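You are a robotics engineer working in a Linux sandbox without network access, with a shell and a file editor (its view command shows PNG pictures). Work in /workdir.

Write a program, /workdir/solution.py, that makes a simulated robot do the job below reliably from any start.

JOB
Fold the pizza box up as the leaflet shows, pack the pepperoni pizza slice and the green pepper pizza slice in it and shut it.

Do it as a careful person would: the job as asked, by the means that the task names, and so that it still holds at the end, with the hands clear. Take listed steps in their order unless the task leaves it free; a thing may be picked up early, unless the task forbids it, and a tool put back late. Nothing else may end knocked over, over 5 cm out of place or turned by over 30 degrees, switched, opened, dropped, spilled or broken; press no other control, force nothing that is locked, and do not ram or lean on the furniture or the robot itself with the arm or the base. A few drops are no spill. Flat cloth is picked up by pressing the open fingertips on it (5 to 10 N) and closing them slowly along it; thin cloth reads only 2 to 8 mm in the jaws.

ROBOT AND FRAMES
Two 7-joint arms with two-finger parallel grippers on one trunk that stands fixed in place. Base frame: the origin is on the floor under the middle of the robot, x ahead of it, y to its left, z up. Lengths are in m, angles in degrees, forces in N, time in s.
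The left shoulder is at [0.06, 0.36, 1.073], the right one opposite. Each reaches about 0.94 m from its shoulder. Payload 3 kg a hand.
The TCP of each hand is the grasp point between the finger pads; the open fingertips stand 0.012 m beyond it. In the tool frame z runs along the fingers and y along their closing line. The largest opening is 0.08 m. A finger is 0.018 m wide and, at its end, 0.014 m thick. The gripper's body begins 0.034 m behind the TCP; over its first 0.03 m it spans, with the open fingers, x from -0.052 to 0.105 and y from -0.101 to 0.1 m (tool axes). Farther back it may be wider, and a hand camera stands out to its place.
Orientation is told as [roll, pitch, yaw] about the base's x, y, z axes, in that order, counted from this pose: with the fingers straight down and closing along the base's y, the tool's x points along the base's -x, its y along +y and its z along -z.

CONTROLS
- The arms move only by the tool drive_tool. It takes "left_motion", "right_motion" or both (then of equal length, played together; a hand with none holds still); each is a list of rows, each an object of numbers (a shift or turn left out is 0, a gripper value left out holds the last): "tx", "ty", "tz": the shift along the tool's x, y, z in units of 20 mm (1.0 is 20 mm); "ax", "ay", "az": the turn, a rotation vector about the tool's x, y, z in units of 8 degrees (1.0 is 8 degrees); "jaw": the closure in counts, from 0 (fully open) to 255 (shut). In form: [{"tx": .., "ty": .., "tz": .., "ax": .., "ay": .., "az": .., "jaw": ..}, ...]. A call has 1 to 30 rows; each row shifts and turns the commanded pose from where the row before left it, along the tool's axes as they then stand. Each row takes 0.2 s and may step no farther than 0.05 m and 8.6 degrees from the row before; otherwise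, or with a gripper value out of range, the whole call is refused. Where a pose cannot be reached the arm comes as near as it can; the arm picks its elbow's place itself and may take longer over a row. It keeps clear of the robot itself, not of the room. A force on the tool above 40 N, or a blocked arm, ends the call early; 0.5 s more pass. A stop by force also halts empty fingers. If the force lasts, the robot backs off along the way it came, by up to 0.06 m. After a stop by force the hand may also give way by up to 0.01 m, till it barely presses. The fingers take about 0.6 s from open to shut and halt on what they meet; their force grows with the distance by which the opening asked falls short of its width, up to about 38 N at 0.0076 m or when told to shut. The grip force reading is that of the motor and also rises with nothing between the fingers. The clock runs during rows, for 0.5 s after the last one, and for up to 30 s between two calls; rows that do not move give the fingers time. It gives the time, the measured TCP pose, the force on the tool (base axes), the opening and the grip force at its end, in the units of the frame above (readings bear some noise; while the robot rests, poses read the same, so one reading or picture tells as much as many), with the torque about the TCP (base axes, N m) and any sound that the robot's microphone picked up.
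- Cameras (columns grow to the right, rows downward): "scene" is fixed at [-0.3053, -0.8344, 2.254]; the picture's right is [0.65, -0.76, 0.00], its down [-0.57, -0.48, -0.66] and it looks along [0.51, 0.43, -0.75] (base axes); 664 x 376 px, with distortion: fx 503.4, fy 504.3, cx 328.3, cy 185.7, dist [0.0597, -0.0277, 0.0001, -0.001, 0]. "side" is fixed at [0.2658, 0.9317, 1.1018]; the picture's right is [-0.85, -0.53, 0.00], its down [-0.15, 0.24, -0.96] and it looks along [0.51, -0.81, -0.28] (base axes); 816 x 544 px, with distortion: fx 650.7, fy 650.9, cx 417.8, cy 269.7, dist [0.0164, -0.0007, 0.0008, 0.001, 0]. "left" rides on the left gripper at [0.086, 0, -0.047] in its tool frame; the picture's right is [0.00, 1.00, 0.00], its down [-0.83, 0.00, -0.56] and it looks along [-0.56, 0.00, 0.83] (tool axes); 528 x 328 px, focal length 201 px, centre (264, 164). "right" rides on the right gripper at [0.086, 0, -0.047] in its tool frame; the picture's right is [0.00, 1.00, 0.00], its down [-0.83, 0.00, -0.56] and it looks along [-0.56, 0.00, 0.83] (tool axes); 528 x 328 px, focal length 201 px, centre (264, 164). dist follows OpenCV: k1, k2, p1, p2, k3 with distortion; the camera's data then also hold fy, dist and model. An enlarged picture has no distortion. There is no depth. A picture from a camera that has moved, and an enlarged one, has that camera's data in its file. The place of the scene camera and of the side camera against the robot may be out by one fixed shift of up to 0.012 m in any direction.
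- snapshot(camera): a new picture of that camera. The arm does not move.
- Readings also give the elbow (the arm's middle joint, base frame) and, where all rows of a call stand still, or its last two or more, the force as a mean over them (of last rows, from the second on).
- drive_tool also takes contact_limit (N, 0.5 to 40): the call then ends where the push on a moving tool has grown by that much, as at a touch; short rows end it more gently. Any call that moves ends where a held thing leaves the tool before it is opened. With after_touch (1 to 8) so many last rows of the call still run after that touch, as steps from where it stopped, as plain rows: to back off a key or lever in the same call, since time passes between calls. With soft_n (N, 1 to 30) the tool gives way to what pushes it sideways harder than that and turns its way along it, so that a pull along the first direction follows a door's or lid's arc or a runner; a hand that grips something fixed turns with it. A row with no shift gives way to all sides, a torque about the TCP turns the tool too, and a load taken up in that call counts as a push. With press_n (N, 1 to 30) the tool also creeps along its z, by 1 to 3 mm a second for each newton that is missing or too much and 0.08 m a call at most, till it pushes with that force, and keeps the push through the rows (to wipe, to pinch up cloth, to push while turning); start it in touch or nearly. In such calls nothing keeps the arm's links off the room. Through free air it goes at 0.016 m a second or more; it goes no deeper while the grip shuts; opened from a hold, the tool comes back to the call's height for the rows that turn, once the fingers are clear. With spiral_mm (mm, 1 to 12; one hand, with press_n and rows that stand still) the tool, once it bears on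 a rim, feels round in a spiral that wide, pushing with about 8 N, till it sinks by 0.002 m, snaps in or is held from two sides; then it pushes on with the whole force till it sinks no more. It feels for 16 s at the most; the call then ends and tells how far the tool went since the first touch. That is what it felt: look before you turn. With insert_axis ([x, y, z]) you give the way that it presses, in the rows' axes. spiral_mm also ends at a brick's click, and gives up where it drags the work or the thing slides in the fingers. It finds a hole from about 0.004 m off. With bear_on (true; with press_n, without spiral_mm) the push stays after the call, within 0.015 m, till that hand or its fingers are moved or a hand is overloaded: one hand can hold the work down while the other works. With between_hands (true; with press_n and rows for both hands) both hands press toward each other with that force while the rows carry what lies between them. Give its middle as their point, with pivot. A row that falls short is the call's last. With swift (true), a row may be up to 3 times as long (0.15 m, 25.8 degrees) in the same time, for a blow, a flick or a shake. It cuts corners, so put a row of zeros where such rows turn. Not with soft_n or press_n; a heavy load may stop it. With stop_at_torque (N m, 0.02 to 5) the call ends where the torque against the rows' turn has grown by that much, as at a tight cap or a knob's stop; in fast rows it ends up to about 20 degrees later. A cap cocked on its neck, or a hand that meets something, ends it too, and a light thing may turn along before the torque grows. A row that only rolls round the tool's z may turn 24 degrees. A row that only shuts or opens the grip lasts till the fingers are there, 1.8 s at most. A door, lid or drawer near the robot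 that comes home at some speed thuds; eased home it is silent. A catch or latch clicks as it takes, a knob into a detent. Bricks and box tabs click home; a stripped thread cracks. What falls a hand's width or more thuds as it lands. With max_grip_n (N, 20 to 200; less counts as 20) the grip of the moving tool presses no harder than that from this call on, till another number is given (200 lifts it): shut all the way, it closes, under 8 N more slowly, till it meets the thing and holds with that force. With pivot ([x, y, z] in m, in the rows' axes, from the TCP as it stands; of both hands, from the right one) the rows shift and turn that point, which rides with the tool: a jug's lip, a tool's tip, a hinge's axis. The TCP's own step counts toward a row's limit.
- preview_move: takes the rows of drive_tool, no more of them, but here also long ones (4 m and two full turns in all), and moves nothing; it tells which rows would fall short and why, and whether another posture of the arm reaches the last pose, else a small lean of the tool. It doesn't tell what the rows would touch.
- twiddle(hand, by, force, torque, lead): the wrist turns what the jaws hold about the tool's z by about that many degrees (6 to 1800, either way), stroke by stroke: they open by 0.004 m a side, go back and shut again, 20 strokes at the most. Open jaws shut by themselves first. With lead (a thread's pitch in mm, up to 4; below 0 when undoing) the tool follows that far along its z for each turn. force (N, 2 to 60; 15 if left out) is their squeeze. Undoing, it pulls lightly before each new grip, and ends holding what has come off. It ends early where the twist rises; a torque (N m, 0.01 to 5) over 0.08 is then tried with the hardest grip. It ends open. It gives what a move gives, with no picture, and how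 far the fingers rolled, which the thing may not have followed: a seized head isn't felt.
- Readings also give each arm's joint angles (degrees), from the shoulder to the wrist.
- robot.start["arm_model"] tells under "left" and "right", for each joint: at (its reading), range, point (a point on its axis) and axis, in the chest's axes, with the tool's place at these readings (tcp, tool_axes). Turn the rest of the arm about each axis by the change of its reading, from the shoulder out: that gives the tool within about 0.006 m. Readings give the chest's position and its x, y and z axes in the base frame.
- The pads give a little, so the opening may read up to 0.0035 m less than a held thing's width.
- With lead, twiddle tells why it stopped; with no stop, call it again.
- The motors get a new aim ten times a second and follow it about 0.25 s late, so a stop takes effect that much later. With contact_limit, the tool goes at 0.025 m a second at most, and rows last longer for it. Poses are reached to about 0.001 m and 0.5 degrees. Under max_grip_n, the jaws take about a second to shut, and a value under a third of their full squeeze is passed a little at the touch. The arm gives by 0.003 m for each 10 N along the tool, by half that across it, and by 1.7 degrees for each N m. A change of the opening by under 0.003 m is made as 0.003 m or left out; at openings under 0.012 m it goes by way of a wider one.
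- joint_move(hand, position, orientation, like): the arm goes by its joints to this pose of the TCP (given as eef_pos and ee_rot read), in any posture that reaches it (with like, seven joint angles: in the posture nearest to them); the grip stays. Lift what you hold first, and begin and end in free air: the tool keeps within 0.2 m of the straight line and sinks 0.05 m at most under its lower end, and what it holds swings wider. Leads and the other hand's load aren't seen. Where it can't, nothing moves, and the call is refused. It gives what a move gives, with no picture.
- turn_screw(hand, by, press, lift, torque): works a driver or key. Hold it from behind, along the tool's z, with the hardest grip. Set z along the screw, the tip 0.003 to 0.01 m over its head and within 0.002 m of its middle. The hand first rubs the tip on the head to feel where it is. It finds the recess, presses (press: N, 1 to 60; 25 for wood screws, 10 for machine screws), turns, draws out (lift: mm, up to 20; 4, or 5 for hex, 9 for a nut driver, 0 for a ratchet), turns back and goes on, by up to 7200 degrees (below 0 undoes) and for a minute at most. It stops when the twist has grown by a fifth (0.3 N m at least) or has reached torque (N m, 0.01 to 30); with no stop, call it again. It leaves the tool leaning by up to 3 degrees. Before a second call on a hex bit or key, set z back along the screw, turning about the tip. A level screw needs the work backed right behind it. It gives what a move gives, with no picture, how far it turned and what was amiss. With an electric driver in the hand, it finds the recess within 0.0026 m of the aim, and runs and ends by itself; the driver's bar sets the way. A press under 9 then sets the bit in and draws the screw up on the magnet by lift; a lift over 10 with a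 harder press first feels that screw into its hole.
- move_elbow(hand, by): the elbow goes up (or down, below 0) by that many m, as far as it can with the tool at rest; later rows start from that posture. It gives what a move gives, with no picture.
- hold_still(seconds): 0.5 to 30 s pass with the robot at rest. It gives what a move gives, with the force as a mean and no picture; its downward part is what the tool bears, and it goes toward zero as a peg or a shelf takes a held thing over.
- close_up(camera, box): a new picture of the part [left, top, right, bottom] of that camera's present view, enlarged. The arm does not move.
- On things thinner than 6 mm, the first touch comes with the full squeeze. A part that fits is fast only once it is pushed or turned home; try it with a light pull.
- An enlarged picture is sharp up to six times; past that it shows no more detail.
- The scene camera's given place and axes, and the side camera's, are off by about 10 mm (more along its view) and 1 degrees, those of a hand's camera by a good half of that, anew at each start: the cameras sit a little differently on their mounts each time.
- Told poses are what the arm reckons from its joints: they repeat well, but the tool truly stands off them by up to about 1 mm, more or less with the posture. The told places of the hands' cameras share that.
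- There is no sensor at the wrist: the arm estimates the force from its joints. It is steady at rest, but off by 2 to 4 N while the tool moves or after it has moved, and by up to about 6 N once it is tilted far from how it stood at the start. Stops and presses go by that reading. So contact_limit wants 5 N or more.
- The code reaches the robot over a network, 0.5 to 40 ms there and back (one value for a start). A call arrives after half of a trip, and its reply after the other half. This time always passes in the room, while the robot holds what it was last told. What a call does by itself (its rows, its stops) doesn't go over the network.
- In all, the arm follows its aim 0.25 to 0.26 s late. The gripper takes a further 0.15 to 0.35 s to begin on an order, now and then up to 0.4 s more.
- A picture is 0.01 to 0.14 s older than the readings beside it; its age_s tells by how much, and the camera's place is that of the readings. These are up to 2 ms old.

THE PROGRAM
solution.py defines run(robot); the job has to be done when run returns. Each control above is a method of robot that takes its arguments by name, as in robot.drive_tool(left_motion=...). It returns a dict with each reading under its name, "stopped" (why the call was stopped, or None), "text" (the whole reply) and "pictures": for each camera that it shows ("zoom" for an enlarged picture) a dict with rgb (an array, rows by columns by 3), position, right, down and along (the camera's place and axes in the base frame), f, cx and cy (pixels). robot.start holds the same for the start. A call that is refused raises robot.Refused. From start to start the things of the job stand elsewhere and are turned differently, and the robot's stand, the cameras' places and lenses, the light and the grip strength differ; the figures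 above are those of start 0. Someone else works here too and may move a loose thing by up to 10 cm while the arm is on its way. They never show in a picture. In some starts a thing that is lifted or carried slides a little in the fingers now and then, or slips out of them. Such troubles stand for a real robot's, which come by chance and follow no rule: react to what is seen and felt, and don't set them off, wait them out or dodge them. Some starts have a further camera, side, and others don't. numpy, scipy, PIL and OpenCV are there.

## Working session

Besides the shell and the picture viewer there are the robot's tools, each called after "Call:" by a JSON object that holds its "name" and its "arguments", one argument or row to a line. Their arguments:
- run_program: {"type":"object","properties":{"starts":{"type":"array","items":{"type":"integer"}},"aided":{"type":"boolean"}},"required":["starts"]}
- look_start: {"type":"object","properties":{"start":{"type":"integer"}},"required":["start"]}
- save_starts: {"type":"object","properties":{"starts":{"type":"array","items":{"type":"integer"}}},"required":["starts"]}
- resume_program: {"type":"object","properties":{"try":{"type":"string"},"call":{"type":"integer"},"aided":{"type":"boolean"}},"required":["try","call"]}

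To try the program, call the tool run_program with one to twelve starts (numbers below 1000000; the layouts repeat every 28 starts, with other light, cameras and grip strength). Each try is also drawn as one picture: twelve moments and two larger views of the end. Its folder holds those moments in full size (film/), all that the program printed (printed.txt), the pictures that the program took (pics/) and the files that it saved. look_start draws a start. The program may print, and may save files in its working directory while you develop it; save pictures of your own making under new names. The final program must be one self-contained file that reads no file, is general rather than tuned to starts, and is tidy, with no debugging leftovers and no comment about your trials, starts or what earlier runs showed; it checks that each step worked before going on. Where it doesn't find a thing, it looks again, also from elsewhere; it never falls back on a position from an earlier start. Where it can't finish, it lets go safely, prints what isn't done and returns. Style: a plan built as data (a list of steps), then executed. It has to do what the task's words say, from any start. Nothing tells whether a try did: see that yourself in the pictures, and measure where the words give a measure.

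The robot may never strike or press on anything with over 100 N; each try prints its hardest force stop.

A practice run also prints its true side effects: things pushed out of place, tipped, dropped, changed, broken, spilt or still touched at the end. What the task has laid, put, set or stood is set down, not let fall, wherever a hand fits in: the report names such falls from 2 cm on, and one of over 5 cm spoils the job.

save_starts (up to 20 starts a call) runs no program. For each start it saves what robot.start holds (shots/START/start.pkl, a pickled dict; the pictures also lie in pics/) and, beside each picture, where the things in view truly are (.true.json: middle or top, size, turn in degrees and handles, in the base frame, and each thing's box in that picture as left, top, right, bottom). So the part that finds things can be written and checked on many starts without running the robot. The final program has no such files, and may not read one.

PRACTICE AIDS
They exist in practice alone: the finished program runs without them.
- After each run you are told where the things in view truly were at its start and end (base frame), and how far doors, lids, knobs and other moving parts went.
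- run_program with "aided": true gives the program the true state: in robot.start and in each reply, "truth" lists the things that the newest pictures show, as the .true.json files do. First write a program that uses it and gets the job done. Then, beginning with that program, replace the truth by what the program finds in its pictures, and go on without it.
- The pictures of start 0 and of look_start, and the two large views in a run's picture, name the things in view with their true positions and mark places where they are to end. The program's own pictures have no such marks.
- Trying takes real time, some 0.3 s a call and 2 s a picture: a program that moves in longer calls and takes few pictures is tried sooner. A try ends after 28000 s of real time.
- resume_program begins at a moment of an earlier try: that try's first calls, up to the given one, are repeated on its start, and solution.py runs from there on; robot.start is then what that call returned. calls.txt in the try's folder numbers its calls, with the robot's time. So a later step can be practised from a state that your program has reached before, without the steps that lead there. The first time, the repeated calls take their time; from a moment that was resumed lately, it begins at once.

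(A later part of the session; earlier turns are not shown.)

Call:
{"name": "run_program", "arguments": {
  "starts": [1009,1011,1013,1015,1016,1019,1023,1025],
  "aided": true
}}

```text
start 1009: the program ran to its end; ended at 1568 s after 741 calls; force stops 0; side effects: none; picture: runs/136_start1009/film.png
truly, at the start (base frame, m): pizza box middle [0.642, 0.086, 0.741], turned -3.0 degrees; pepperoni pizza slice middle [0.617, -0.292, 0.761], turned -115.0 degrees; pizza box inside top [0.642, 0.088, 0.743], turned -3.0 degrees; green pepper pizza slice middle [0.758, -0.368, 0.761], turned -120.0 degrees; serving board middle [0.688, -0.33, 0.746], turned -118.0 degrees; pizza box left side middle [0.526, 0.092, 0.741], turned to 0.0 degrees (shut 90.0, open 0.0); pizza box left front ear middle [0.521, -0.03, 0.741], turned to -0.0 degrees (shut 90.0, open 0.0); pizza box left back ear middle [0.532, 0.212, 0.741], turned to 0.0 degrees (shut 90.0, open 0.0); pizza box inner wall middle [0.633, -0.089, 0.741], turned to 0.0 degrees (shut 90.0, open 0.0); pizza box wall top middle [0.635, -0.062, 0.741], turned to -0.0 degrees (shut 90.0, open 0.0); pizza box front wall middle [0.636, -0.034, 0.741], turned to -0.0 degrees (shut 90.0, open 0.0); pizza box back wall middle [0.648, 0.207, 0.741], turned to -0.0 degrees (shut 90.0, open 0.0)
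truly, at the end (base frame, m): pizza box middle [0.632, 0.088, 0.741], turned 86.0 degrees; pepperoni pizza slice middle [0.586, 0.09, 0.752], turned -4.0 degrees; pizza box inside top [0.63, 0.089, 0.743], turned 86.0 degrees; green pepper pizza slice middle [0.663, 0.084, 0.752], turned -5.0 degrees
truly, parts that move: pizza box left side turns from 90 (shut) to 0 (open) degrees: 0 at the start, 0 to 140.1 on the way, 89.4 at the end; pizza box left front ear turns from 90 (shut) to 0 (open) degrees: -0 at the start, -11.6 to 149.2 on the way, 89.6 at the end; pizza box left back ear turns from 90 (shut) to 0 (open) degrees: 0 at the start, -11.5 to 143.7 on the way, 89.4 at the end; pizza box inner wall turns from 90 (shut) to 0 (open) degrees: 0 at the start, 0 to 112.2 on the way, 100 at the end; pizza box wall top turns from 90 (shut) to 0 (open) degrees: -0 at the start, -0.1 to 91 on the way, 79 at the end; pizza box front wall turns from 90 (shut) to 0 (open) degrees: -0 at the start, -0.1 to 90.8 on the way, 89.5 at the end; pizza box back wall turns from 90 (shut) to 0 (open) degrees: -0 at the start, -2.9 to 90.5 on the way, 87.2 at the end; pizza box left lid wing turns from 90 (shut) to 0 (open) degrees: 0 at the start, 0 to 99.2 on the way, 87.6 at the end

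start 1011: the program ran to its end; ended at 985 s after 466 calls; force stops 0; side effects: none; picture: runs/136_start1011/film.png
truly, at the start (base frame, m): pizza box middle [0.7, 0.199, 0.741], turned -8.0 degrees; pepperoni pizza slice middle [0.737, -0.216, 0.761], turned -95.0 degrees; pizza box inside top [0.7, 0.2, 0.743], turned -8.0 degrees; green pepper pizza slice middle [0.896, -0.24, 0.761], turned -100.0 degrees; pizza box left side middle [0.585, 0.214, 0.741], turned to 0.0 degrees (shut 90.0, open 0.0); pizza box left front ear middle [0.569, 0.093, 0.741], turned to -0.0 degrees (shut 90.0, open 0.0); pizza box left back ear middle [0.602, 0.333, 0.741], turned to 0.0 degrees (shut 90.0, open 0.0); pizza box front wall middle [0.684, 0.079, 0.741], turned to -0.0 degrees (shut 90.0, open 0.0); pizza box back wall middle [0.716, 0.318, 0.741], turned to -0.0 degrees (shut 90.0, open 0.0); pizza box wall top middle [0.68, 0.052, 0.741], turned to -0.0 degrees (shut 90.0, open 0.0); serving board middle [0.817, -0.228, 0.746], turned -98.0 degrees; pizza box left lid wing middle [0.627, 0.45, 0.741], turned to 0.0 degrees (shut 90.0, open 0.0); pizza box inner wall middle [0.676, 0.025, 0.741], turned to 0.0 degrees (shut 90.0, open 0.0); pizza box lid middle [0.731, 0.433, 0.741], turned to 0.0 degrees (shut 90.0, open 0.0); pizza box right side middle [0.815, 0.183, 0.741], turned to 0.0 degrees (shut 90.0, open 0.0)
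truly, at the end (base frame, m): pizza box middle [0.679, 0.146, 0.741], turned 21.0 degrees; pepperoni pizza slice middle [0.737, -0.216, 0.761], turned -95.0 degrees; pizza box inside top [0.678, 0.148, 0.743], turned 21.0 degrees; green pepper pizza slice middle [0.896, -0.24, 0.761], turned -100.0 degrees; pizza box lid flap middle [0.581, 0.407, 0.897], turned to 65.9 degrees (shut 90.0, open 0.0); pizza box left lid wing middle [0.506, 0.307, 0.826], turned to 0.2 degrees (shut 90.0, open 0.0); pizza box lid middle [0.606, 0.342, 0.824], turned to -0.8 degrees (shut 90.0, open 0.0); pizza box right lid wing middle [0.704, 0.381, 0.826], turned to 0.2 degrees (shut 90.0, open 0.0)
truly, parts that move: pizza box left side turns from 90 (shut) to 0 (open) degrees: 0 at the start, 0 to 141.4 on the way, 89.7 at the end; pizza box left front ear turns from 90 (shut) to 0 (open) degrees: -0 at the start, -11.3 to 147.2 on the way, 89.6 at the end; pizza box left back ear turns from 90 (shut) to 0 (open) degrees: 0 at the start, -11.6 to 142.7 on the way, 85.4 at the end; pizza box front wall turns from 90 (shut) to 0 (open) degrees: -0 at the start, -0.1 to 90.7 on the way, 89.5 at the end; pizza box back wall turns from 90 (shut) to 0 (open) degrees: -0 at the start, -0.3 to 89.6 on the way, 36.9 at the end; pizza box wall top turns from 90 (shut) to 0 (open) degrees: -0 at the start, -0 to 95.9 on the way, 80 at the end; pizza box left lid wing turns from 90 (shut) to 0 (open) degrees: 0 at the start, 0 to 0.2 on the way, 0.2 at the end; pizza box inner wall turns from 90 (shut) to 0 (open) degrees: 0 at the start, 0 to 110.5 on the way, 99 at the end

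start 1013: the program ran to its end; ended at 1588 s after 759 calls; force stops 0; side effects: none; picture: runs/136_start1013/film.png
truly, at the start (base frame, m): pizza box middle [0.66, 0.252, 0.741], turned -19.0 degrees; pepperoni pizza slice middle [0.703, -0.234, 0.761], turned -13.0 degrees; pizza box inside top [0.661, 0.254, 0.743], turned -19.0 degrees; green pepper pizza slice middle [0.747, -0.08, 0.761], turned -18.0 degrees; pizza box left side middle [0.551, 0.291, 0.741], turned to 0.0 degrees (shut 90.0, open 0.0); pizza box left front ear middle [0.511, 0.175, 0.741], turned to -0.0 degrees (shut 90.0, open 0.0); pizza box left back ear middle [0.591, 0.404, 0.741], turned to 0.0 degrees (shut 90.0, open 0.0); pizza box front wall middle [0.62, 0.138, 0.741], turned to -0.0 degrees (shut 90.0, open 0.0); pizza box back wall middle [0.7, 0.366, 0.741], turned to -0.0 degrees (shut 90.0, open 0.0); pizza box wall top middle [0.611, 0.113, 0.741], turned to -0.0 degrees (shut 90.0, open 0.0); pizza box inner wall middle [0.602, 0.087, 0.741], turned to 0.0 degrees (shut 90.0, open 0.0); pizza box left lid wing middle [0.64, 0.513, 0.741], turned to 0.0 degrees (shut 90.0, open 0.0); serving board middle [0.725, -0.157, 0.746], turned -16.0 degrees; pizza box right side middle [0.769, 0.214, 0.741], turned to 0.0 degrees (shut 90.0, open 0.0); pizza box lid middle [0.739, 0.475, 0.741], turned to 0.0 degrees (shut 90.0, open 0.0); pizza box right front ear middle [0.729, 0.099, 0.741], turned to -0.0 degrees (shut 90.0, open 0.0)
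truly, at the end (base frame, m): pizza box middle [0.617, 0.128, 0.741], turned 86.0 degrees; pepperoni pizza slice middle [0.573, 0.127, 0.752], turned -5.0 degrees; pizza box inside top [0.615, 0.128, 0.743], turned 86.0 degrees; green pepper pizza slice middle [0.649, 0.121, 0.752], turned -5.0 degrees
truly, parts that move: pizza box left side turns from 90 (shut) to 0 (open) degrees: 0 at the start, 0 to 141.8 on the way, 89.3 at the end; pizza box left front ear turns from 90 (shut) to 0 (open) degrees: -0 at the start, -16 to 147.2 on the way, 89.6 at the end; pizza box left back ear turns from 90 (shut) to 0 (open) degrees: 0 at the start, -15.9 to 144.2 on the way, 89.4 at the end; pizza box front wall turns from 90 (shut) to 0 (open) degrees: -0 at the start, -0.1 to 90.5 on the way, 89.5 at the end; pizza box back wall turns from 90 (shut) to 0 (open) degrees: -0 at the start, -0.2 to 90.5 on the way, 88.1 at the end; pizza box wall top turns from 90 (shut) to 0 (open) degrees: -0 at the start, -0 to 98.5 on the way, 80.4 at the end; pizza box inner wall turns from 90 (shut) to 0 (open) degrees: 0 at the start, 0 to 109.4 on the way, 98.6 at the end; pizza box left lid wing turns from 90 (shut) to 0 (open) degrees: 0 at the start, 0 to 99.2 on the way, 87.6 at the end

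start 1015: the program ran to its end; ended at 1521 s after 751 calls; force stops 0; side effects: none; picture: runs/136_start1015/film.png
truly, at the start (base frame, m): pizza box middle [0.629, 0.203, 0.741], turned 28.0 degrees; pepperoni pizza slice middle [0.847, -0.062, 0.761], turned 142.0 degrees; pizza box inside top [0.628, 0.204, 0.743], turned 28.0 degrees; green pepper pizza slice middle [0.743, -0.183, 0.761], turned 137.0 degrees; pizza box lid middle [0.517, 0.411, 0.741], turned to 0.0 degrees (shut 90.0, open 0.0); pizza box back wall middle [0.572, 0.309, 0.741], turned to -0.0 degrees (shut 90.0, open 0.0); pizza box right lid wing middle [0.609, 0.464, 0.741], turned to 0.0 degrees (shut 90.0, open 0.0); pizza box right back ear middle [0.674, 0.363, 0.741], turned to 0.0 degrees (shut 90.0, open 0.0); pizza box left lid wing middle [0.423, 0.364, 0.741], turned to 0.0 degrees (shut 90.0, open 0.0); pizza box left back ear middle [0.471, 0.254, 0.741], turned to 0.0 degrees (shut 90.0, open 0.0); pizza box lid flap middle [0.465, 0.509, 0.741], turned to 0.0 degrees (shut 90.0, open 0.0); pizza box left front ear middle [0.586, 0.04, 0.741], turned to -0.0 degrees (shut 90.0, open 0.0); pizza box right side middle [0.731, 0.258, 0.741], turned to 0.0 degrees (shut 90.0, open 0.0); pizza box left side middle [0.527, 0.148, 0.741], turned to 0.0 degrees (shut 90.0, open 0.0); serving board middle [0.795, -0.123, 0.746], turned 139.0 degrees; pizza box inner wall middle [0.712, 0.049, 0.741], turned to -0.0 degrees (shut 90.0, open 0.0)
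truly, at the end (base frame, m): pizza box middle [0.631, 0.091, 0.741], turned 87.0 degrees; pepperoni pizza slice middle [0.664, 0.086, 0.752], turned 176.0 degrees; pizza box inside top [0.63, 0.091, 0.743], turned 87.0 degrees; green pepper pizza slice middle [0.585, 0.09, 0.752], turned 177.0 degrees
truly, parts that move: pizza box lid turns from 90 (shut) to 0 (open) degrees: 0 at the start, -1.8 to 88.6 on the way, 88.6 at the end; pizza box back wall turns from 90 (shut) to 0 (open) degrees: -0 at the start, -0.6 to 90.5 on the way, 89.5 at the end; pizza box right lid wing turns from 90 (shut) to 0 (open) degrees: 0 at the start, -0.1 to 98.2 on the way, 87.5 at the end; pizza box right back ear turns from 90 (shut) to 0 (open) degrees: 0 at the start, -10.2 to 141.6 on the way, 89.5 at the end; pizza box left lid wing turns from 90 (shut) to 0 (open) degrees: 0 at the start, -0.1 to 99.1 on the way, 87.5 at the end; pizza box left back ear turns from 90 (shut) to 0 (open) degrees: 0 at the start, -8.1 to 144.6 on the way, 89.5 at the end; pizza box lid flap turns from 90 (shut) to 0 (open) degrees: 0 at the start, -0.2 to 112.6 on the way, 91.1 at the end; pizza box left front ear turns from 90 (shut) to 0 (open) degrees: -0 at the start, -8.1 to 149.3 on the way, 89.6 at the end

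start 1016: the program ran to its end; ended at 1432 s after 697 calls; force stops 0; side effects: none; picture: runs/136_start1016/film.png
truly, at the start (base frame, m): pizza box middle [0.691, 0.179, 0.741], turned -9.0 degrees; pepperoni pizza slice middle [0.84, -0.3, 0.761], turned 88.0 degrees; pizza box inside top [0.691, 0.18, 0.743], turned -9.0 degrees; green pepper pizza slice middle [0.681, -0.286, 0.761], turned 83.0 degrees; pizza box left side middle [0.577, 0.197, 0.741], turned to 0.0 degrees (shut 90.0, open 0.0); pizza box left back ear middle [0.597, 0.316, 0.741], turned to 0.0 degrees (shut 90.0, open 0.0); pizza box left front ear middle [0.557, 0.077, 0.741], turned to -0.0 degrees (shut 90.0, open 0.0); pizza box front wall middle [0.671, 0.059, 0.741], turned to -0.0 degrees (shut 90.0, open 0.0); pizza box back wall middle [0.711, 0.298, 0.741], turned to -0.0 degrees (shut 90.0, open 0.0); pizza box wall top middle [0.667, 0.032, 0.741], turned to -0.0 degrees (shut 90.0, open 0.0); pizza box inner wall middle [0.662, 0.006, 0.741], turned to 0.0 degrees (shut 90.0, open 0.0); pizza box right side middle [0.805, 0.16, 0.741], turned to 0.0 degrees (shut 90.0, open 0.0); pizza box left lid wing middle [0.626, 0.432, 0.741], turned to 0.0 degrees (shut 90.0, open 0.0); pizza box right back ear middle [0.825, 0.278, 0.741], turned to 0.0 degrees (shut 90.0, open 0.0); pizza box right front ear middle [0.785, 0.039, 0.741], turned to -0.0 degrees (shut 90.0, open 0.0); pizza box lid middle [0.73, 0.412, 0.741], turned to 0.0 degrees (shut 90.0, open 0.0)
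truly, at the end (base frame, m): pizza box middle [0.672, 0.06, 0.741], turned 83.0 degrees; pepperoni pizza slice middle [0.704, 0.051, 0.752], turned 173.0 degrees; pizza box inside top [0.67, 0.06, 0.743], turned 83.0 degrees; green pepper pizza slice middle [0.627, 0.063, 0.752], turned 172.0 degrees
truly, parts that move: pizza box left side turns from 90 (shut) to 0 (open) degrees: 0 at the start, 0 to 138.7 on the way, 89.2 at the end; pizza box left back ear turns from 90 (shut) to 0 (open) degrees: 0 at the start, -8.7 to 145 on the way, 89.4 at the end; pizza box left front ear turns from 90 (shut) to 0 (open) degrees: -0 at the start, -8.7 to 149.5 on the way, 89.6 at the end; pizza box front wall turns from 90 (shut) to 0 (open) degrees: -0 at the start, -0.1 to 90.8 on the way, 89.5 at the end; pizza box back wall turns from 90 (shut) to 0 (open) degrees: -0 at the start, -0.7 to 90.5 on the way, 87.5 at the end; pizza box wall top turns from 90 (shut) to 0 (open) degrees: -0 at the start, -0 to 96.6 on the way, 79.8 at the end; pizza box inner wall turns from 90 (shut) to 0 (open) degrees: 0 at the start, 0 to 112.2 on the way, 99.2 at the end; pizza box right side turns from 90 (shut) to 0 (open) degrees: 0 at the start, 0 to 139.6 on the way, 89.2 at the end

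start 1019: the program ran to its end; ended at 1531 s after 763 calls; force stops 1, the hardest at 40 N; side effects: none; picture: runs/136_start1019/film.png
truly, at the start (base frame, m): pizza box middle [0.692, 0.393, 0.741], turned 8.0 degrees; pepperoni pizza slice middle [0.841, -0.092, 0.761], turned 151.0 degrees; pizza box inside top [0.692, 0.395, 0.743], turned 8.0 degrees; green pepper pizza slice middle [0.756, -0.227, 0.761], turned 146.0 degrees; pizza box left side middle [0.578, 0.377, 0.741], turned to 0.0 degrees (shut 90.0, open 0.0); pizza box left back ear middle [0.561, 0.496, 0.741], turned to 0.0 degrees (shut 90.0, open 0.0); pizza box back wall middle [0.675, 0.513, 0.741], turned to -0.0 degrees (shut 90.0, open 0.0); pizza box left front ear middle [0.595, 0.256, 0.741], turned to -0.0 degrees (shut 90.0, open 0.0); pizza box left lid wing middle [0.554, 0.615, 0.741], turned to 0.0 degrees (shut 90.0, open 0.0); pizza box front wall middle [0.709, 0.273, 0.741], turned to -0.0 degrees (shut 90.0, open 0.0); pizza box lid middle [0.659, 0.627, 0.741], turned to 0.0 degrees (shut 90.0, open 0.0); pizza box wall top middle [0.713, 0.246, 0.741], turned to -0.0 degrees (shut 90.0, open 0.0); pizza box right side middle [0.807, 0.409, 0.741], turned to 0.0 degrees (shut 90.0, open 0.0); pizza box right back ear middle [0.79, 0.528, 0.741], turned to 0.0 degrees (shut 90.0, open 0.0); pizza box inner wall middle [0.717, 0.22, 0.741], turned to 0.0 degrees (shut 90.0, open 0.0)
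truly, at the end (base frame, m): pizza box middle [0.666, 0.086, 0.741], turned 85.0 degrees; pepperoni pizza slice middle [0.697, 0.083, 0.752], turned 175.0 degrees; pizza box inside top [0.664, 0.086, 0.743], turned 85.0 degrees; green pepper pizza slice middle [0.621, 0.093, 0.752], turned 175.0 degrees
truly, parts that move: pizza box left side turns from 90 (shut) to 0 (open) degrees: 0 at the start, 0 to 139.3 on the way, 89 at the end; pizza box left back ear turns from 90 (shut) to 0 (open) degrees: 0 at the start, -9.9 to 143.4 on the way, 89.6 at the end; pizza box back wall turns from 90 (shut) to 0 (open) degrees: -0 at the start, -0.4 to 90.5 on the way, 89.2 at the end; pizza box left front ear turns from 90 (shut) to 0 (open) degrees: -0 at the start, -9.9 to 145.3 on the way, 89.6 at the end; pizza box left lid wing turns from 90 (shut) to 0 (open) degrees: 0 at the start, -0.3 to 99.2 on the way, 87.5 at the end; pizza box front wall turns from 90 (shut) to 0 (open) degrees: -0 at the start, -0.1 to 90.7 on the way, 89.5 at the end; pizza box lid turns from 90 (shut) to 0 (open) degrees: 0 at the start, -3 to 88.6 on the way, 88.6 at the end; pizza box wall top turns from 90 (shut) to 0 (open) degrees: -0 at the start, -0 to 96.4 on the way, 80.2 at the end

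start 1023: the program ran to its end; ended at 1352 s after 657 calls; force stops 0; side effects: none; picture: runs/136_start1023/film.png
truly, at the start (base frame, m): pizza box middle [0.615, 0.069, 0.741], turned -13.0 degrees; pepperoni pizza slice middle [0.801, -0.428, 0.761], turned 32.0 degrees; pizza box inside top [0.616, 0.071, 0.743], turned -13.0 degrees; green pepper pizza slice middle [0.723, -0.288, 0.761], turned 27.0 degrees; pizza box left front ear middle [0.476, -0.024, 0.741], turned to -0.0 degrees (shut 90.0, open 0.0); pizza box left side middle [0.503, 0.095, 0.741], turned to 0.0 degrees (shut 90.0, open 0.0); pizza box left back ear middle [0.53, 0.212, 0.741], turned to 0.0 degrees (shut 90.0, open 0.0); pizza box front wall middle [0.589, -0.048, 0.741], turned to -0.0 degrees (shut 90.0, open 0.0); pizza box wall top middle [0.582, -0.075, 0.741], turned to -0.0 degrees (shut 90.0, open 0.0); pizza box inner wall middle [0.576, -0.101, 0.741], turned to 0.0 degrees (shut 90.0, open 0.0); pizza box back wall middle [0.642, 0.187, 0.741], turned to -0.0 degrees (shut 90.0, open 0.0)
truly, at the end (base frame, m): pizza box middle [0.63, 0.087, 0.741], turned 86.0 degrees; pepperoni pizza slice middle [0.662, 0.084, 0.752], turned -4.0 degrees; pizza box inside top [0.628, 0.088, 0.743], turned 86.0 degrees; green pepper pizza slice middle [0.584, 0.09, 0.752], turned -5.0 degrees
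truly, parts that move: pizza box left front ear turns from 90 (shut) to 0 (open) degrees: -0 at the start, -9 to 148 on the way, 89.6 at the end; pizza box left side turns from 90 (shut) to 0 (open) degrees: 0 at the start, 0 to 138.8 on the way, 89 at the end; pizza box left back ear turns from 90 (shut) to 0 (open) degrees: 0 at the start, -8.9 to 145.7 on the way, 89.4 at the end; pizza box front wall turns from 90 (shut) to 0 (open) degrees: -0 at the start, -0.1 to 90.9 on the way, 89.5 at the end; pizza box wall top turns from 90 (shut) to 0 (open) degrees: -0 at the start, -0 to 91.6 on the way, 79.8 at the end; pizza box inner wall turns from 90 (shut) to 0 (open) degrees: 0 at the start, 0 to 118.2 on the way, 99.2 at the end; pizza box back wall turns from 90 (shut) to 0 (open) degrees: -0 at the start, -0.6 to 90.5 on the way, 88.3 at the end; pizza box left lid wing turns from 90 (shut) to 0 (open) degrees: 0 at the start, -0.2 to 99 on the way, 87.6 at the end

start 1025: the program ran to its end; ended at 1293 s after 637 calls; force stops 0; side effects: none; picture: runs/136_start1025/film.png
truly, at the start (base frame, m): pizza box middle [0.635, 0.232, 0.741], turned 22.0 degrees; pepperoni pizza slice middle [0.685, -0.181, 0.761], turned -30.0 degrees; pizza box inside top [0.634, 0.233, 0.743], turned 22.0 degrees; green pepper pizza slice middle [0.773, -0.047, 0.761], turned -35.0 degrees; pizza box back wall middle [0.59, 0.344, 0.741], turned to -0.0 degrees (shut 90.0, open 0.0); pizza box left back ear middle [0.483, 0.301, 0.741], turned to 0.0 degrees (shut 90.0, open 0.0); pizza box right back ear middle [0.698, 0.386, 0.741], turned to 0.0 degrees (shut 90.0, open 0.0); pizza box lid middle [0.547, 0.451, 0.741], turned to 0.0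 degrees (shut 90.0, open 0.0); pizza box left side middle [0.527, 0.189, 0.741], turned to 0.0 degrees (shut 90.0, open 0.0); pizza box left lid wing middle [0.448, 0.415, 0.741], turned to 0.0 degrees (shut 90.0, open 0.0); pizza box right side middle [0.742, 0.275, 0.741], turned to 0.0 degrees (shut 90.0, open 0.0); pizza box right lid wing middle [0.644, 0.493, 0.741], turned to 0.0 degrees (shut 90.0, open 0.0); pizza box front wall middle [0.68, 0.12, 0.741], turned to -0.0 degrees (shut 90.0, open 0.0); pizza box lid flap middle [0.506, 0.554, 0.741], turned to 0.0 degrees (shut 90.0, open 0.0); pizza box left front ear middle [0.573, 0.075, 0.741], turned to -0.0 degrees (shut 90.0, open 0.0); pizza box wall top middle [0.69, 0.094, 0.741], turned to -0.0 degrees (shut 90.0, open 0.0)
truly, at the end (base frame, m): pizza box middle [0.623, 0.104, 0.741], turned 85.0 degrees; pepperoni pizza slice middle [0.577, 0.106, 0.752], turned -5.0 degrees; pizza box inside top [0.621, 0.104, 0.743], turned 85.0 degrees; green pepper pizza slice middle [0.655, 0.097, 0.752], turned -5.0 degrees
truly, parts that move: pizza box back wall turns from 90 (shut) to 0 (open) degrees: -0 at the start, -0.6 to 90.5 on the way, 89.4 at the end; pizza box left back ear turns from 90 (shut) to 0 (open) degrees: 0 at the start, -12.8 to 143.4 on the way, 89.5 at the end; pizza box right back ear turns from 90 (shut) to 0 (open) degrees: 0 at the start, -11.1 to 143.2 on the way, 89.5 at the end; pizza box lid turns from 90 (shut) to 0 (open) degrees: 0 at the start, -1.7 to 88.7 on the way, 88.7 at the end; pizza box left side turns from 90 (shut) to 0 (open) degrees: 0 at the start, 0 to 140.7 on the way, 89 at the end; pizza box left lid wing turns from 90 (shut) to 0 (open) degrees: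 0 at the start, 0 to 99 on the way, 87.5 at the end; pizza box right side turns from 90 (shut) to 0 (open) degrees: 0 at the start, 0 to 139.9 on the way, 89 at the end; pizza box right lid wing turns from 90 (shut) to 0 (open) degrees: 0 at the start, 0 to 99.1 on the way, 87.5 at the end
```

```bash
cd /workdir && for d in runs/136_start*; do echo "== ${d##*start}: $(grep -E '^(INJECT|Could not|Not done|The box is|LOST|CRASH|While)' $d/log.txt | grep -v 'injected' | sed -e 's/INJECT //; s/stopped in row/row/; s/the force on the tool passed its limit at/F/; s/(the readings.*//' | cut -c1-100 | tr '\n' ';')"; done
```

```text
== 1009: 185 fold_ears 1253 2/5;261 lift_front 1310 8/20;319 tip 1402 18/33;379 bend_rim 1471 2/4;Could not bend the lid's flap: the jaws missed the flap.;Could not bend the lid's flap: the jaws missed the flap.;Could not bend the lid's flap: the jaws missed the flap.;531 bend_rim 1461 6/7;595 release 947 3/5;669 tuck_wings 1527 4/7;695 shut_lid 1565 1/6;The box is folded, packed and shut.;
== 1011: 241 fold_ears 1257 12/14;309 roll_front 1374 3/4;LOST 327 left [69 14] ;Could not raise the back wall and the lid: the box is not where it was.;349 release 947 3/5;LOST 362 right [73 28] bwall=34;Could not bend the lid's flap: the box is not where it was.;Could not bend the lid's flap: the box has been moved.;419 bend_rim 1470 2/7;Could not bend the lid's flap: the jaws missed the flap.;Not done: bend the lid's flap; bend the lid's right wing; bend the lid's left wing; pack one slice; ;
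== 1013: 222 fold_ears 1257 10/14;288 fold_ears 1257 7/14;364 lock_front 1351 2/6;418 tip 1402 20/33;441 bend_rim 1465 5/20;507 bend_rim 1465 13/20;563 bend_rim 1471 3/4;671 tuck_wings 1521 20/22;714 shut_lid 1565 5/10;The box is folded, packed and shut.;
== 1015: 217 fold_ears 1257 1/14;272 fold_ears 1254 9/18;330 roll_front 1370 15/39;392 tip 1402 14/33;471 bend_rim 1465 3/20;525 bend_rim 1465 10/20;678 tuck_wings 1521 3/7;706 shut_lid 1565 3/5;The box is folded, packed and shut.;
== 1016: 212 fold_ears 1254 14/18;276 fold_ears 1257 13/14;347 lock_front 1351 1/7;503 bend_rim 1465 10/20;606 tuck_wings 1521 20/22;652 shut_lid 1565 3/7;The box is folded, packed and shut.;
== 1019: Could not fold up the other side: row 1 (left hand): F 40 N ;239 fold_ears 1253 1/5;303 fold_ears 1254 15/18;386 roll_front 1375 3/6;410 tip 1402 11/33;487 look 909 1/3;509 bend_rim 1470 4/7;Could not bend the lid's left wing: the jaws missed the left wing.;672 tuck_wings 1521 20/22;718 shut_lid 1565 2/5;The box is folded, packed and shut.;
== 1023: 214 fold_ears 1254 14/18;271 fold_ears 1257 7/14;321 curl_front 1333 9/27;384 release 947 4/5;413 release 946 3/4;451 bend_rim 1465 9/20;507 bend_rim 1471 2/4;The box is folded, packed and shut.;
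== 1025: 251 fold_ears 1257 6/14;305 roll_front 1370 23/39;369 tip 1402 4/33;418 release 947 2/5;565 tuck_wings 1521 6/7;590 shut_lid 1565 11/16;The box is folded, packed and shut.;
```

```bash
cd /workdir; ls; wc -l src/*; cat src/i_plan.py
```

```text
__pycache__
dev
pics
runs
shots
solution.py
src
start0
  328 src/a_base.py
   44 src/b_box.py
  276 src/c_see.py
  236 src/d_cell.py
  169 src/e_place.py
  148 src/e_side.py
  180 src/f_tray.py
  196 src/g_lid.py
  283 src/h_pack.py
  114 src/i_plan.py
 1974 total


# A step: what it does, the test of its being done, the hands' strokes on the box and a place of the box that suits them,
# and the shapes in which a failed attempt may leave the box.
Step = namedtuple("Step", "words action done strokes handy shapes", defaults=(None, None, ()))
GOES = 8
ACROSS, ASLANT, FACING = (630, 100, 2), (620, 150, 20), (640, 100, 85)


def sides_up(count):
    return lambda cell: sum(cell.angle(SIDES[s] + " side") >= UPRIGHT for s in SIDES) >= count or "right" in cell.calibrated


def folded(least, *names):
    return lambda cell: cell.angle(*names) >= least


def lid_raised(cell):
    return cell.angle(*LID) >= 24 or cell.angle("left wing") >= 35


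def lid_shut(cell):
    return cell.angle(*LID) >= SHUT and cell.angle("flap") >= 70


def ears_step(words, e):
    return Step(words, partial(fold_ears, e=e), lambda cell: min(map(cell.angle, ears(e))) > 60, partial(ear_strokes, e=e), ACROSS, ear_shapes(e))


def rim_step(name, pinch, handy):
    return Step("bend the lid's " + name, partial(bend_rim, name=name, pinch=pinch), folded(35, name),
                partial(rim_strokes, name=name, pinch=pinch), handy, [{name: angle} for angle in (0, 30, 60)])


SIDE_SHAPES = [{SIDES[s] + " side": angle} for s in SIDES for angle in (15, 40, 80)]
PLAN = [
    Step("find the box and the slices", lambda cell: cell.survey(), lambda cell: cell.room is not None),
    Step("gauge the left camera", lambda cell: cell.calibrate("left"), lambda cell: "left" in cell.calibrated),
    Step("fold up one side", fold_side, sides_up(1), shapes=SIDE_SHAPES),
    Step("fold up the other side", fold_side, sides_up(2), side_strokes, ACROSS, SIDE_SHAPES),
    Step("gauge the right camera", lambda cell: cell.calibrate("right"), lambda cell: "right" in cell.calibrated),
    ears_step("fold in the back ears", 1),
    ears_step("fold in the front ears", -1),
    Step("roll the front wall over the ears and lock it", roll_front, folded(78, "front wall"), front_strokes, ACROSS, FRONT_SHAPES),
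    Step("raise the back wall and the lid", raise_lid, lid_raised, lid_strokes, ACROSS, [swung(angle) for angle in (0, 20, 40)]),
    rim_step("flap", NEAR_PINCH, ASLANT),
    rim_step("right wing", NEAR_PINCH, FACING),
    rim_step("left wing", FAR_PINCH, FACING),
    Step("pack one slice", pack_slice, lambda cell: len(cell.packed) > 0, pack_strokes, FACING),
    Step("pack the other slice", pack_slice, lambda cell: len(cell.packed) > 1, pack_strokes, FACING),
    Step("swing the lid over with its wings inside", tuck_wings, folded(135, *LID), tuck_strokes, FACING, LID_SHAPES),
    Step("shut the lid with its flap inside", shut_lid, lid_shut, shapes=LID_SHAPES),
]


def retreat(cell):
    """Backs both hands away from the work; one that holds something goes last, and sets it down first."""
    rig = cell.rig

    def set_down(hand):
        if cell.hold and cell.hold.hand == hand:
            cell.hold.set_down(cell)

    def let_go(hand):
        if rig.aim[hand].p[2] < TABLE + 280:
            now, gap = rig.pose(hand), rig.gap(hand)
            rig.move(hand, now.back(2), step=3)
            rig.play({hand: [now.back(2 + k, min(gap + 25, 80) if gap > 0.8 else 0) for k in range(1, 6)]})
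            rig.move(hand, now.back(50), step=10)

    def rise(hand):
        rig.shift(hand, Z * max(0, TABLE + 300 - rig.aim[hand].p[2]), step=25)

    for hand in sorted(HANDS, key=lambda each: cell.hold is not None and cell.hold.hand == each):
        for action in (set_down, let_go, rise, cell.park):
            try:
                rig.patience = PATIENCE
                action(hand)
            except (Trouble, rig.robot.Refused) as trouble:
                print("While backing off: %s." % trouble)


def execute(cell, plan):
    """Does the first step that is not done, till none is left or one has taken too many goes. Gives the steps left."""
    goes, failed = Counter(), None
    while True:
        left = [step for step in plan if step is failed or not step.done(cell)]
        if not left or goes[left[0].words] >= GOES:
            return left
        step, cell.rig.patience = left[0], PATIENCE
        goes[step.words] += 1
        cell.mishandled = goes[step.words] > 2
        begin(cell, step)
        try:
            if failed:
                cell.relocate(failed.shapes)
                failed = None
                continue
            if step.strokes and cell.angle(*LID) < 70:
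                later = [each.strokes(cell) for each in left[1:] if each.handy == step.handy]
                arrange(cell, step.strokes(cell), later, step.handy, goes[step.words])
            if not step.done(cell):
                step.action(cell)
        except (Trouble, ValueError, cell.rig.robot.Refused) as trouble:
            print("Could not %s: %s." % (step.words, trouble))
            failed = failed or (step if cell.room else None)
            retreat(cell)


def run(robot):
    cell = Cell(robot)
    left = execute(cell, PLAN)
    retreat(cell)
    print("Not done: %s." % "; ".join(step.words for step in left) if left else "The box is folded, packed and shut.")
```

```bash
cd /workdir; cat src/g_lid.py
```

```text
NEAR_PINCH, FAR_PINCH = Pinch("right", -1, -40, 90, 20), Pinch("left", 1, -20, 90, 0)
TIP, SHUT = 98.0, 173.0
RAISED = {"back wall": 35.0, "lid": -2.0}
UNSURE_LID = {"back wall": 8.0, "lid": 3.0}


class Tipper(Pinch):
    """A pinch that stands the tray on its back end, so that the table bends the back wall's crease and spares the lid's."""

    def tipped(self, box, angle):
        on_end, upright = (self.pose(box.turned(vec(0, 96.5, 1.5), U, -each)) for each in (angle, min(angle, 92)))
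        return on_end.shifted(Z * (upright.p - on_end.p))

    def stroke(self):
        return self.hand, [self.tipped(LOCAL, angle) for angle in (0, 50, TIP)]

    def tip(self, cell, end):
        start = np.degrees(Rotation.from_matrix(cell.rig.aim[self.hand].R @ self.pose(cell.box).R.T).magnitude())
        cell.rig.move(self.hand, *(self.tipped(cell.box, angle) for angle, in between([(start,), (end,)], 3)), carrying=True)

    def set_down(self, cell):
        if cell.rig.gap(self.hand) > 0.8:
            self.tip(cell, 0)
        super().set_down(cell)


TIPPER = Tipper("left", -1, -32, -90, 15)


def lid_strokes(cell):
    return [TIPPER.stroke()]


def raise_lid(cell):
    """Creases the back wall by tipping the tray over it. When the tray comes down again, the wall lifts the lid."""
    hand = TIPPER.hand
    cell.aside(other(hand))
    TIPPER.take(cell, [cell.box.turned(vec(0, 96.5, 1.5), U, -angle) for angle in (50, TIP)])
    TIPPER.tip(cell, TIP)
    cell.rig.wait(10)
    note(cell, hand, "held")
    TIPPER.check(cell)
    cell.folds.update(RAISED)
    TIPPER.release(cell)
    note(cell, hand, "free")
    cell.inspect(hand, UNSURE_LID, [swung(8)])


# The lid's rims: where the jaws take each, how they point, and how far it is bent to stay half folded.
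RIM_GRIPS = {"flap": ((5, 349), tool(-(cos(20) * V + sin(20) * U), U), 113.0),
             "right wing": ((102, 282), tool(-(cos(80) * V + sin(80) * U), V), 100.0),
             "left wing": ((-102, 282), tool(U, V), 100.0)}


def rim_pose(box, folds, name, angle, gap=None):
    at, R, _ = RIM_GRIPS[name]
    return panel(box, name, {**folds, name: angle}).pose((*at, 1.5), R, gap=gap)


def rim_strokes(cell, name, pinch):
    over = RIM_GRIPS[name][2]
    poses = [rim_pose(LOCAL, cell.folds, name, share * over).back(off) for share, off in ((0, 45), (0.58, 60), (0.58, 0), (1, 0))]
    return [pinch.stroke(), (other(pinch.hand), poses)]


def bend_rim(cell, name, pinch):
    """One hand holds the tray while the other takes a wing or the flap by its faces and bends it past square."""
    rig, hand, over, start = cell.rig, other(pinch.hand), RIM_GRIPS[name][2], cell.angle(name)
    cell.aside(hand)
    pinch.take(cell)
    pinch.press(cell, 8)

    def at(angle, gap=None):
        return rim_pose(cell.box, cell.folds, name, angle, gap)

    cell.travel(hand, at(start, 70).back(45), [at(over / 2), at(over)])
    rig.move(hand, at(start), step=15)
    rig.jaws(hand, 0, 7)
    note(cell, hand, "pinch")
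    if not 0.8 < rig.gap(hand) < 6:
        raise Trouble("the jaws missed the %s" % name)
    rig.move(hand, *(at(angle) for angle in np.linspace(start, over, 20)))
    rig.wait(8)
    note(cell, hand, "over")
    if rig.gap(hand) < 0.8:
        raise Trouble("the %s slipped out of the jaws" % name)
    rig.move(hand, *(at(angle) for angle in np.linspace(over, 0.58 * over, 7)))
    rig.jaws(hand, 30, 4)
    rig.move(hand, rig.aim[hand].back(60), step=20)
    cell.folds[name] = 0.58 * over
    cell.park(hand)
    pinch.release(cell)
    pinch.look(cell, UNSURE_LID, [{name: start}])


def swung(angle):
    """The folds of the back wall and lid when the lid has been swung up by an angle in all."""
    wall = np.interp(angle, (0, 97, 115, 125), (0, 84, 89, 90))
    return {"back wall": wall, "lid": angle - wall}


def lid_shape(angle, wings, flap=65.5):
    return {**swung(angle), "left wing": wings, "right wing": wings, "flap": flap}


LID_SHAPES = [*(lid_shape(angle, 58.0) for angle in (45, 70, 95)), *(lid_shape(angle, 88.0) for angle in (125, 150, 170)), lid_shape(180, 88.0, 90.0)]


def cradle(box, s, angle, rest):
    """The shut fingers against a wing's outer face, pressing it the squarer the farther the lid has swung."""
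    share = np.interp(angle, (80, 112), (0, 1))
    wing, R = rest + (93 - rest) * share, turn(V, -97 * s) @ turn(U, 15) @ tool(Z, -s * U)
    normal = vec(s * sin(wing), 0, -cos(wing))
    spot = min((vec(x, y, 12) for x in (-9, 9) for y in (-14, 14)), key=lambda corner: R @ corner @ normal)
    at = vec(s * (87 + 24 * cos(wing) - 1.5 * min(1, 3 * share)), 283, 1.5 + 24 * sin(wing)) + 1.5 * normal
    return panel(box, "lid", swung(angle)).pose(at, R, spot, 0)


def tuck_strokes(cell):
    strokes = [(hand, [cradle(LOCAL, s, angle, 58).back(off) for angle, off in ((30, 40), (90, 0), (152, 15))]) for hand, s in zip(HANDS, (1, -1))]
    return strokes + [("right", [block_pose(LOCAL, 35)]), ("left", [astride(LOCAL, 62, 80, 22, 20), astride(LOCAL, 88, 60, 0, 0)])]


def tuck_wings(cell, end=152.0):
    """Both hands swing the lid over by its wings and squeeze these so that they go down inside the side walls."""
    rig, signs = cell.rig, {"left": 1, "right": -1}
    cell.inspect("left", UNSURE_LID)
    start = cell.angle(*LID) - 8

    def at(hand, angle):
        return cradle(cell.box, signs[hand], angle, cell.folds[SIDES[signs[hand]] + " wing"])

    for hand in HANDS:
        cell.travel(hand, at(hand, start).back(40), [at(hand, 90), at(hand, end)], 30)
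    rig.play({hand: rig.line(hand, [at(hand, start)], 12) for hand in HANDS})
    for stop in (80, 135, end):
        if stop > start:
            rig.play({hand: [at(hand, angle) for angle in np.arange(stop, start, -2.5)[::-1]] for hand in HANDS})
            start = stop
            for hand in HANDS: note(cell, hand, stop)
    rig.wait(5)
    cell.folds.update(swung(end), **{"left wing": 88.0, "right wing": 88.0})
    rig.play({hand: rig.line(hand, [at(hand, end).back(15)], 5) for hand in HANDS})
    rig.play({hand: rig.line(hand, [at(hand, end).back(60).shifted(160 * Z)], 25) for hand in HANDS})
    cell.park("right")
    cell.inspect("left", {"back wall": 3.0, "lid": 12.0}, LID_SHAPES[:4])


def block_pose(box, out=0.0, z=30.0):
    """The fingertips behind the back wall, so that the box cannot slide back."""
    return box.pose((0, 98 + out, z), grip(-90, (U, -28)), (-9, 0, 12), 70)


def astride(box, lid, gap, beyond, lean):
    """One finger on the lid and the other before its flap, a distance beyond the flap's crease."""
    R = turn(U, lean) @ tool(Z, U)
    at = (0, 327.7 + beyond, gap * sin(lean))
    return panel(box, "lid", {"back wall": 90.0, "lid": lid}).pose(at, R, (0, np.sign(R[1, 1]) * gap / 2, 12), gap)


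def check_flap(cell, hand):
    """Seen from the front, a flap that has stayed outside makes the box seem nearer than it does from the side."""
    box = cell.box
    cell.overlook(hand, -1)
    if box.local(cell.box.origin)[1] < -7:
        cell.box, cell.folds["flap"] = box, 45.0


def shut_lid(cell):
    """Draws the flap in with one finger, while the other presses the lid down till the flap is behind the front wall."""
    rig, hand, blocker = cell.rig, "left", "right"
    cell.inspect(hand, {"lid": 5.0})
    box, start = cell.box, min(cell.angle(*LID) - 94, 62)
    cell.aside(hand)
    cell.travel(blocker, block_pose(box, 35, 160))
    rig.move(blocker, block_pose(box, 35, 110), block_pose(box, 15))
    rig.move(blocker, block_pose(box, 0.5), step=5)
    keys = [(start, 80, 22, 20), (66, 80, 21, 20), (68, 50, -6.5, 20), (76, 50, -6.5, 20), (82, 50, -6.5, 20), (83, 60, 4, 12), (88, 60, 0, 0)]
    cell.travel(hand, astride(box, *keys[0]).shifted(110 * Z), [astride(box, *keys[-1])])
    rig.move(hand, astride(box, *keys[0]), step=15)
    for pair in zip(keys, keys[1:]):
        rig.move(hand, *(astride(box, *key) for key in between(pair, (1.5, 5, 5, 2))), step=4)
        note(cell, hand, pair[1])
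    rig.wait(5)
    cell.folds.update({"back wall": 90.0, "lid": 90.0, "flap": 90.0})
    rig.shift(hand, 12 * Z, step=4)
    rig.shift(hand, 120 * Z)
    cell.park(hand)
    rig.move(blocker, block_pose(box, 20), block_pose(box, 35, 130), step=15)
    cell.park(blocker)
    cell.inspect(hand, {"back wall": 3.0, "lid": 5.0}, LID_SHAPES[4:6])
    if cell.angle(*LID) >= SHUT:
        cell.folds.update(lid_shape(180, 88.0, 90.0))
        check_flap(cell, hand)
```

```bash
cd /workdir; grep -n "flap" runs/136_start1011/log.txt | head -50; wc -l runs/136_start1011/log.txt
```

```text
72:STATE 358 bend the lid's flap
77:Could not bend the lid's flap: the box is not where it was.
78:STATE 369 bend the lid's flap
81:STATE 371 bend the lid's flap
85:Could not bend the lid's flap: the box has been moved.
86:STATE 387 bend the lid's flap
89:STATE 389 bend the lid's flap
100:Could not bend the lid's flap: injected.
101:STATE 432 bend the lid's flap
103:LOOK 434 l [681. 147.  20.] moved 2.3 err [ 0.9 -0.3 -0. ] [144   0] bwall=38 | bwall=38 flap=66
104:STATE 434 bend the lid's flap
108:Could not bend the lid's flap: the jaws missed the flap.
109:STATE 458 bend the lid's flap
111:LOOK 460 l [680. 146.  20.] moved 2.5 err [ 1.1 -0.6 -0. ] [148   0] bwall=37 lid=-2 | bwall=37 flap=66
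112:Not done: bend the lid's flap; bend the lid's right wing; bend the lid's left wing; pack one slice; pack the other slice; swing the lid over with its wings inside; shut the lid with its flap inside.
113 runs/136_start1011/log.txt
```

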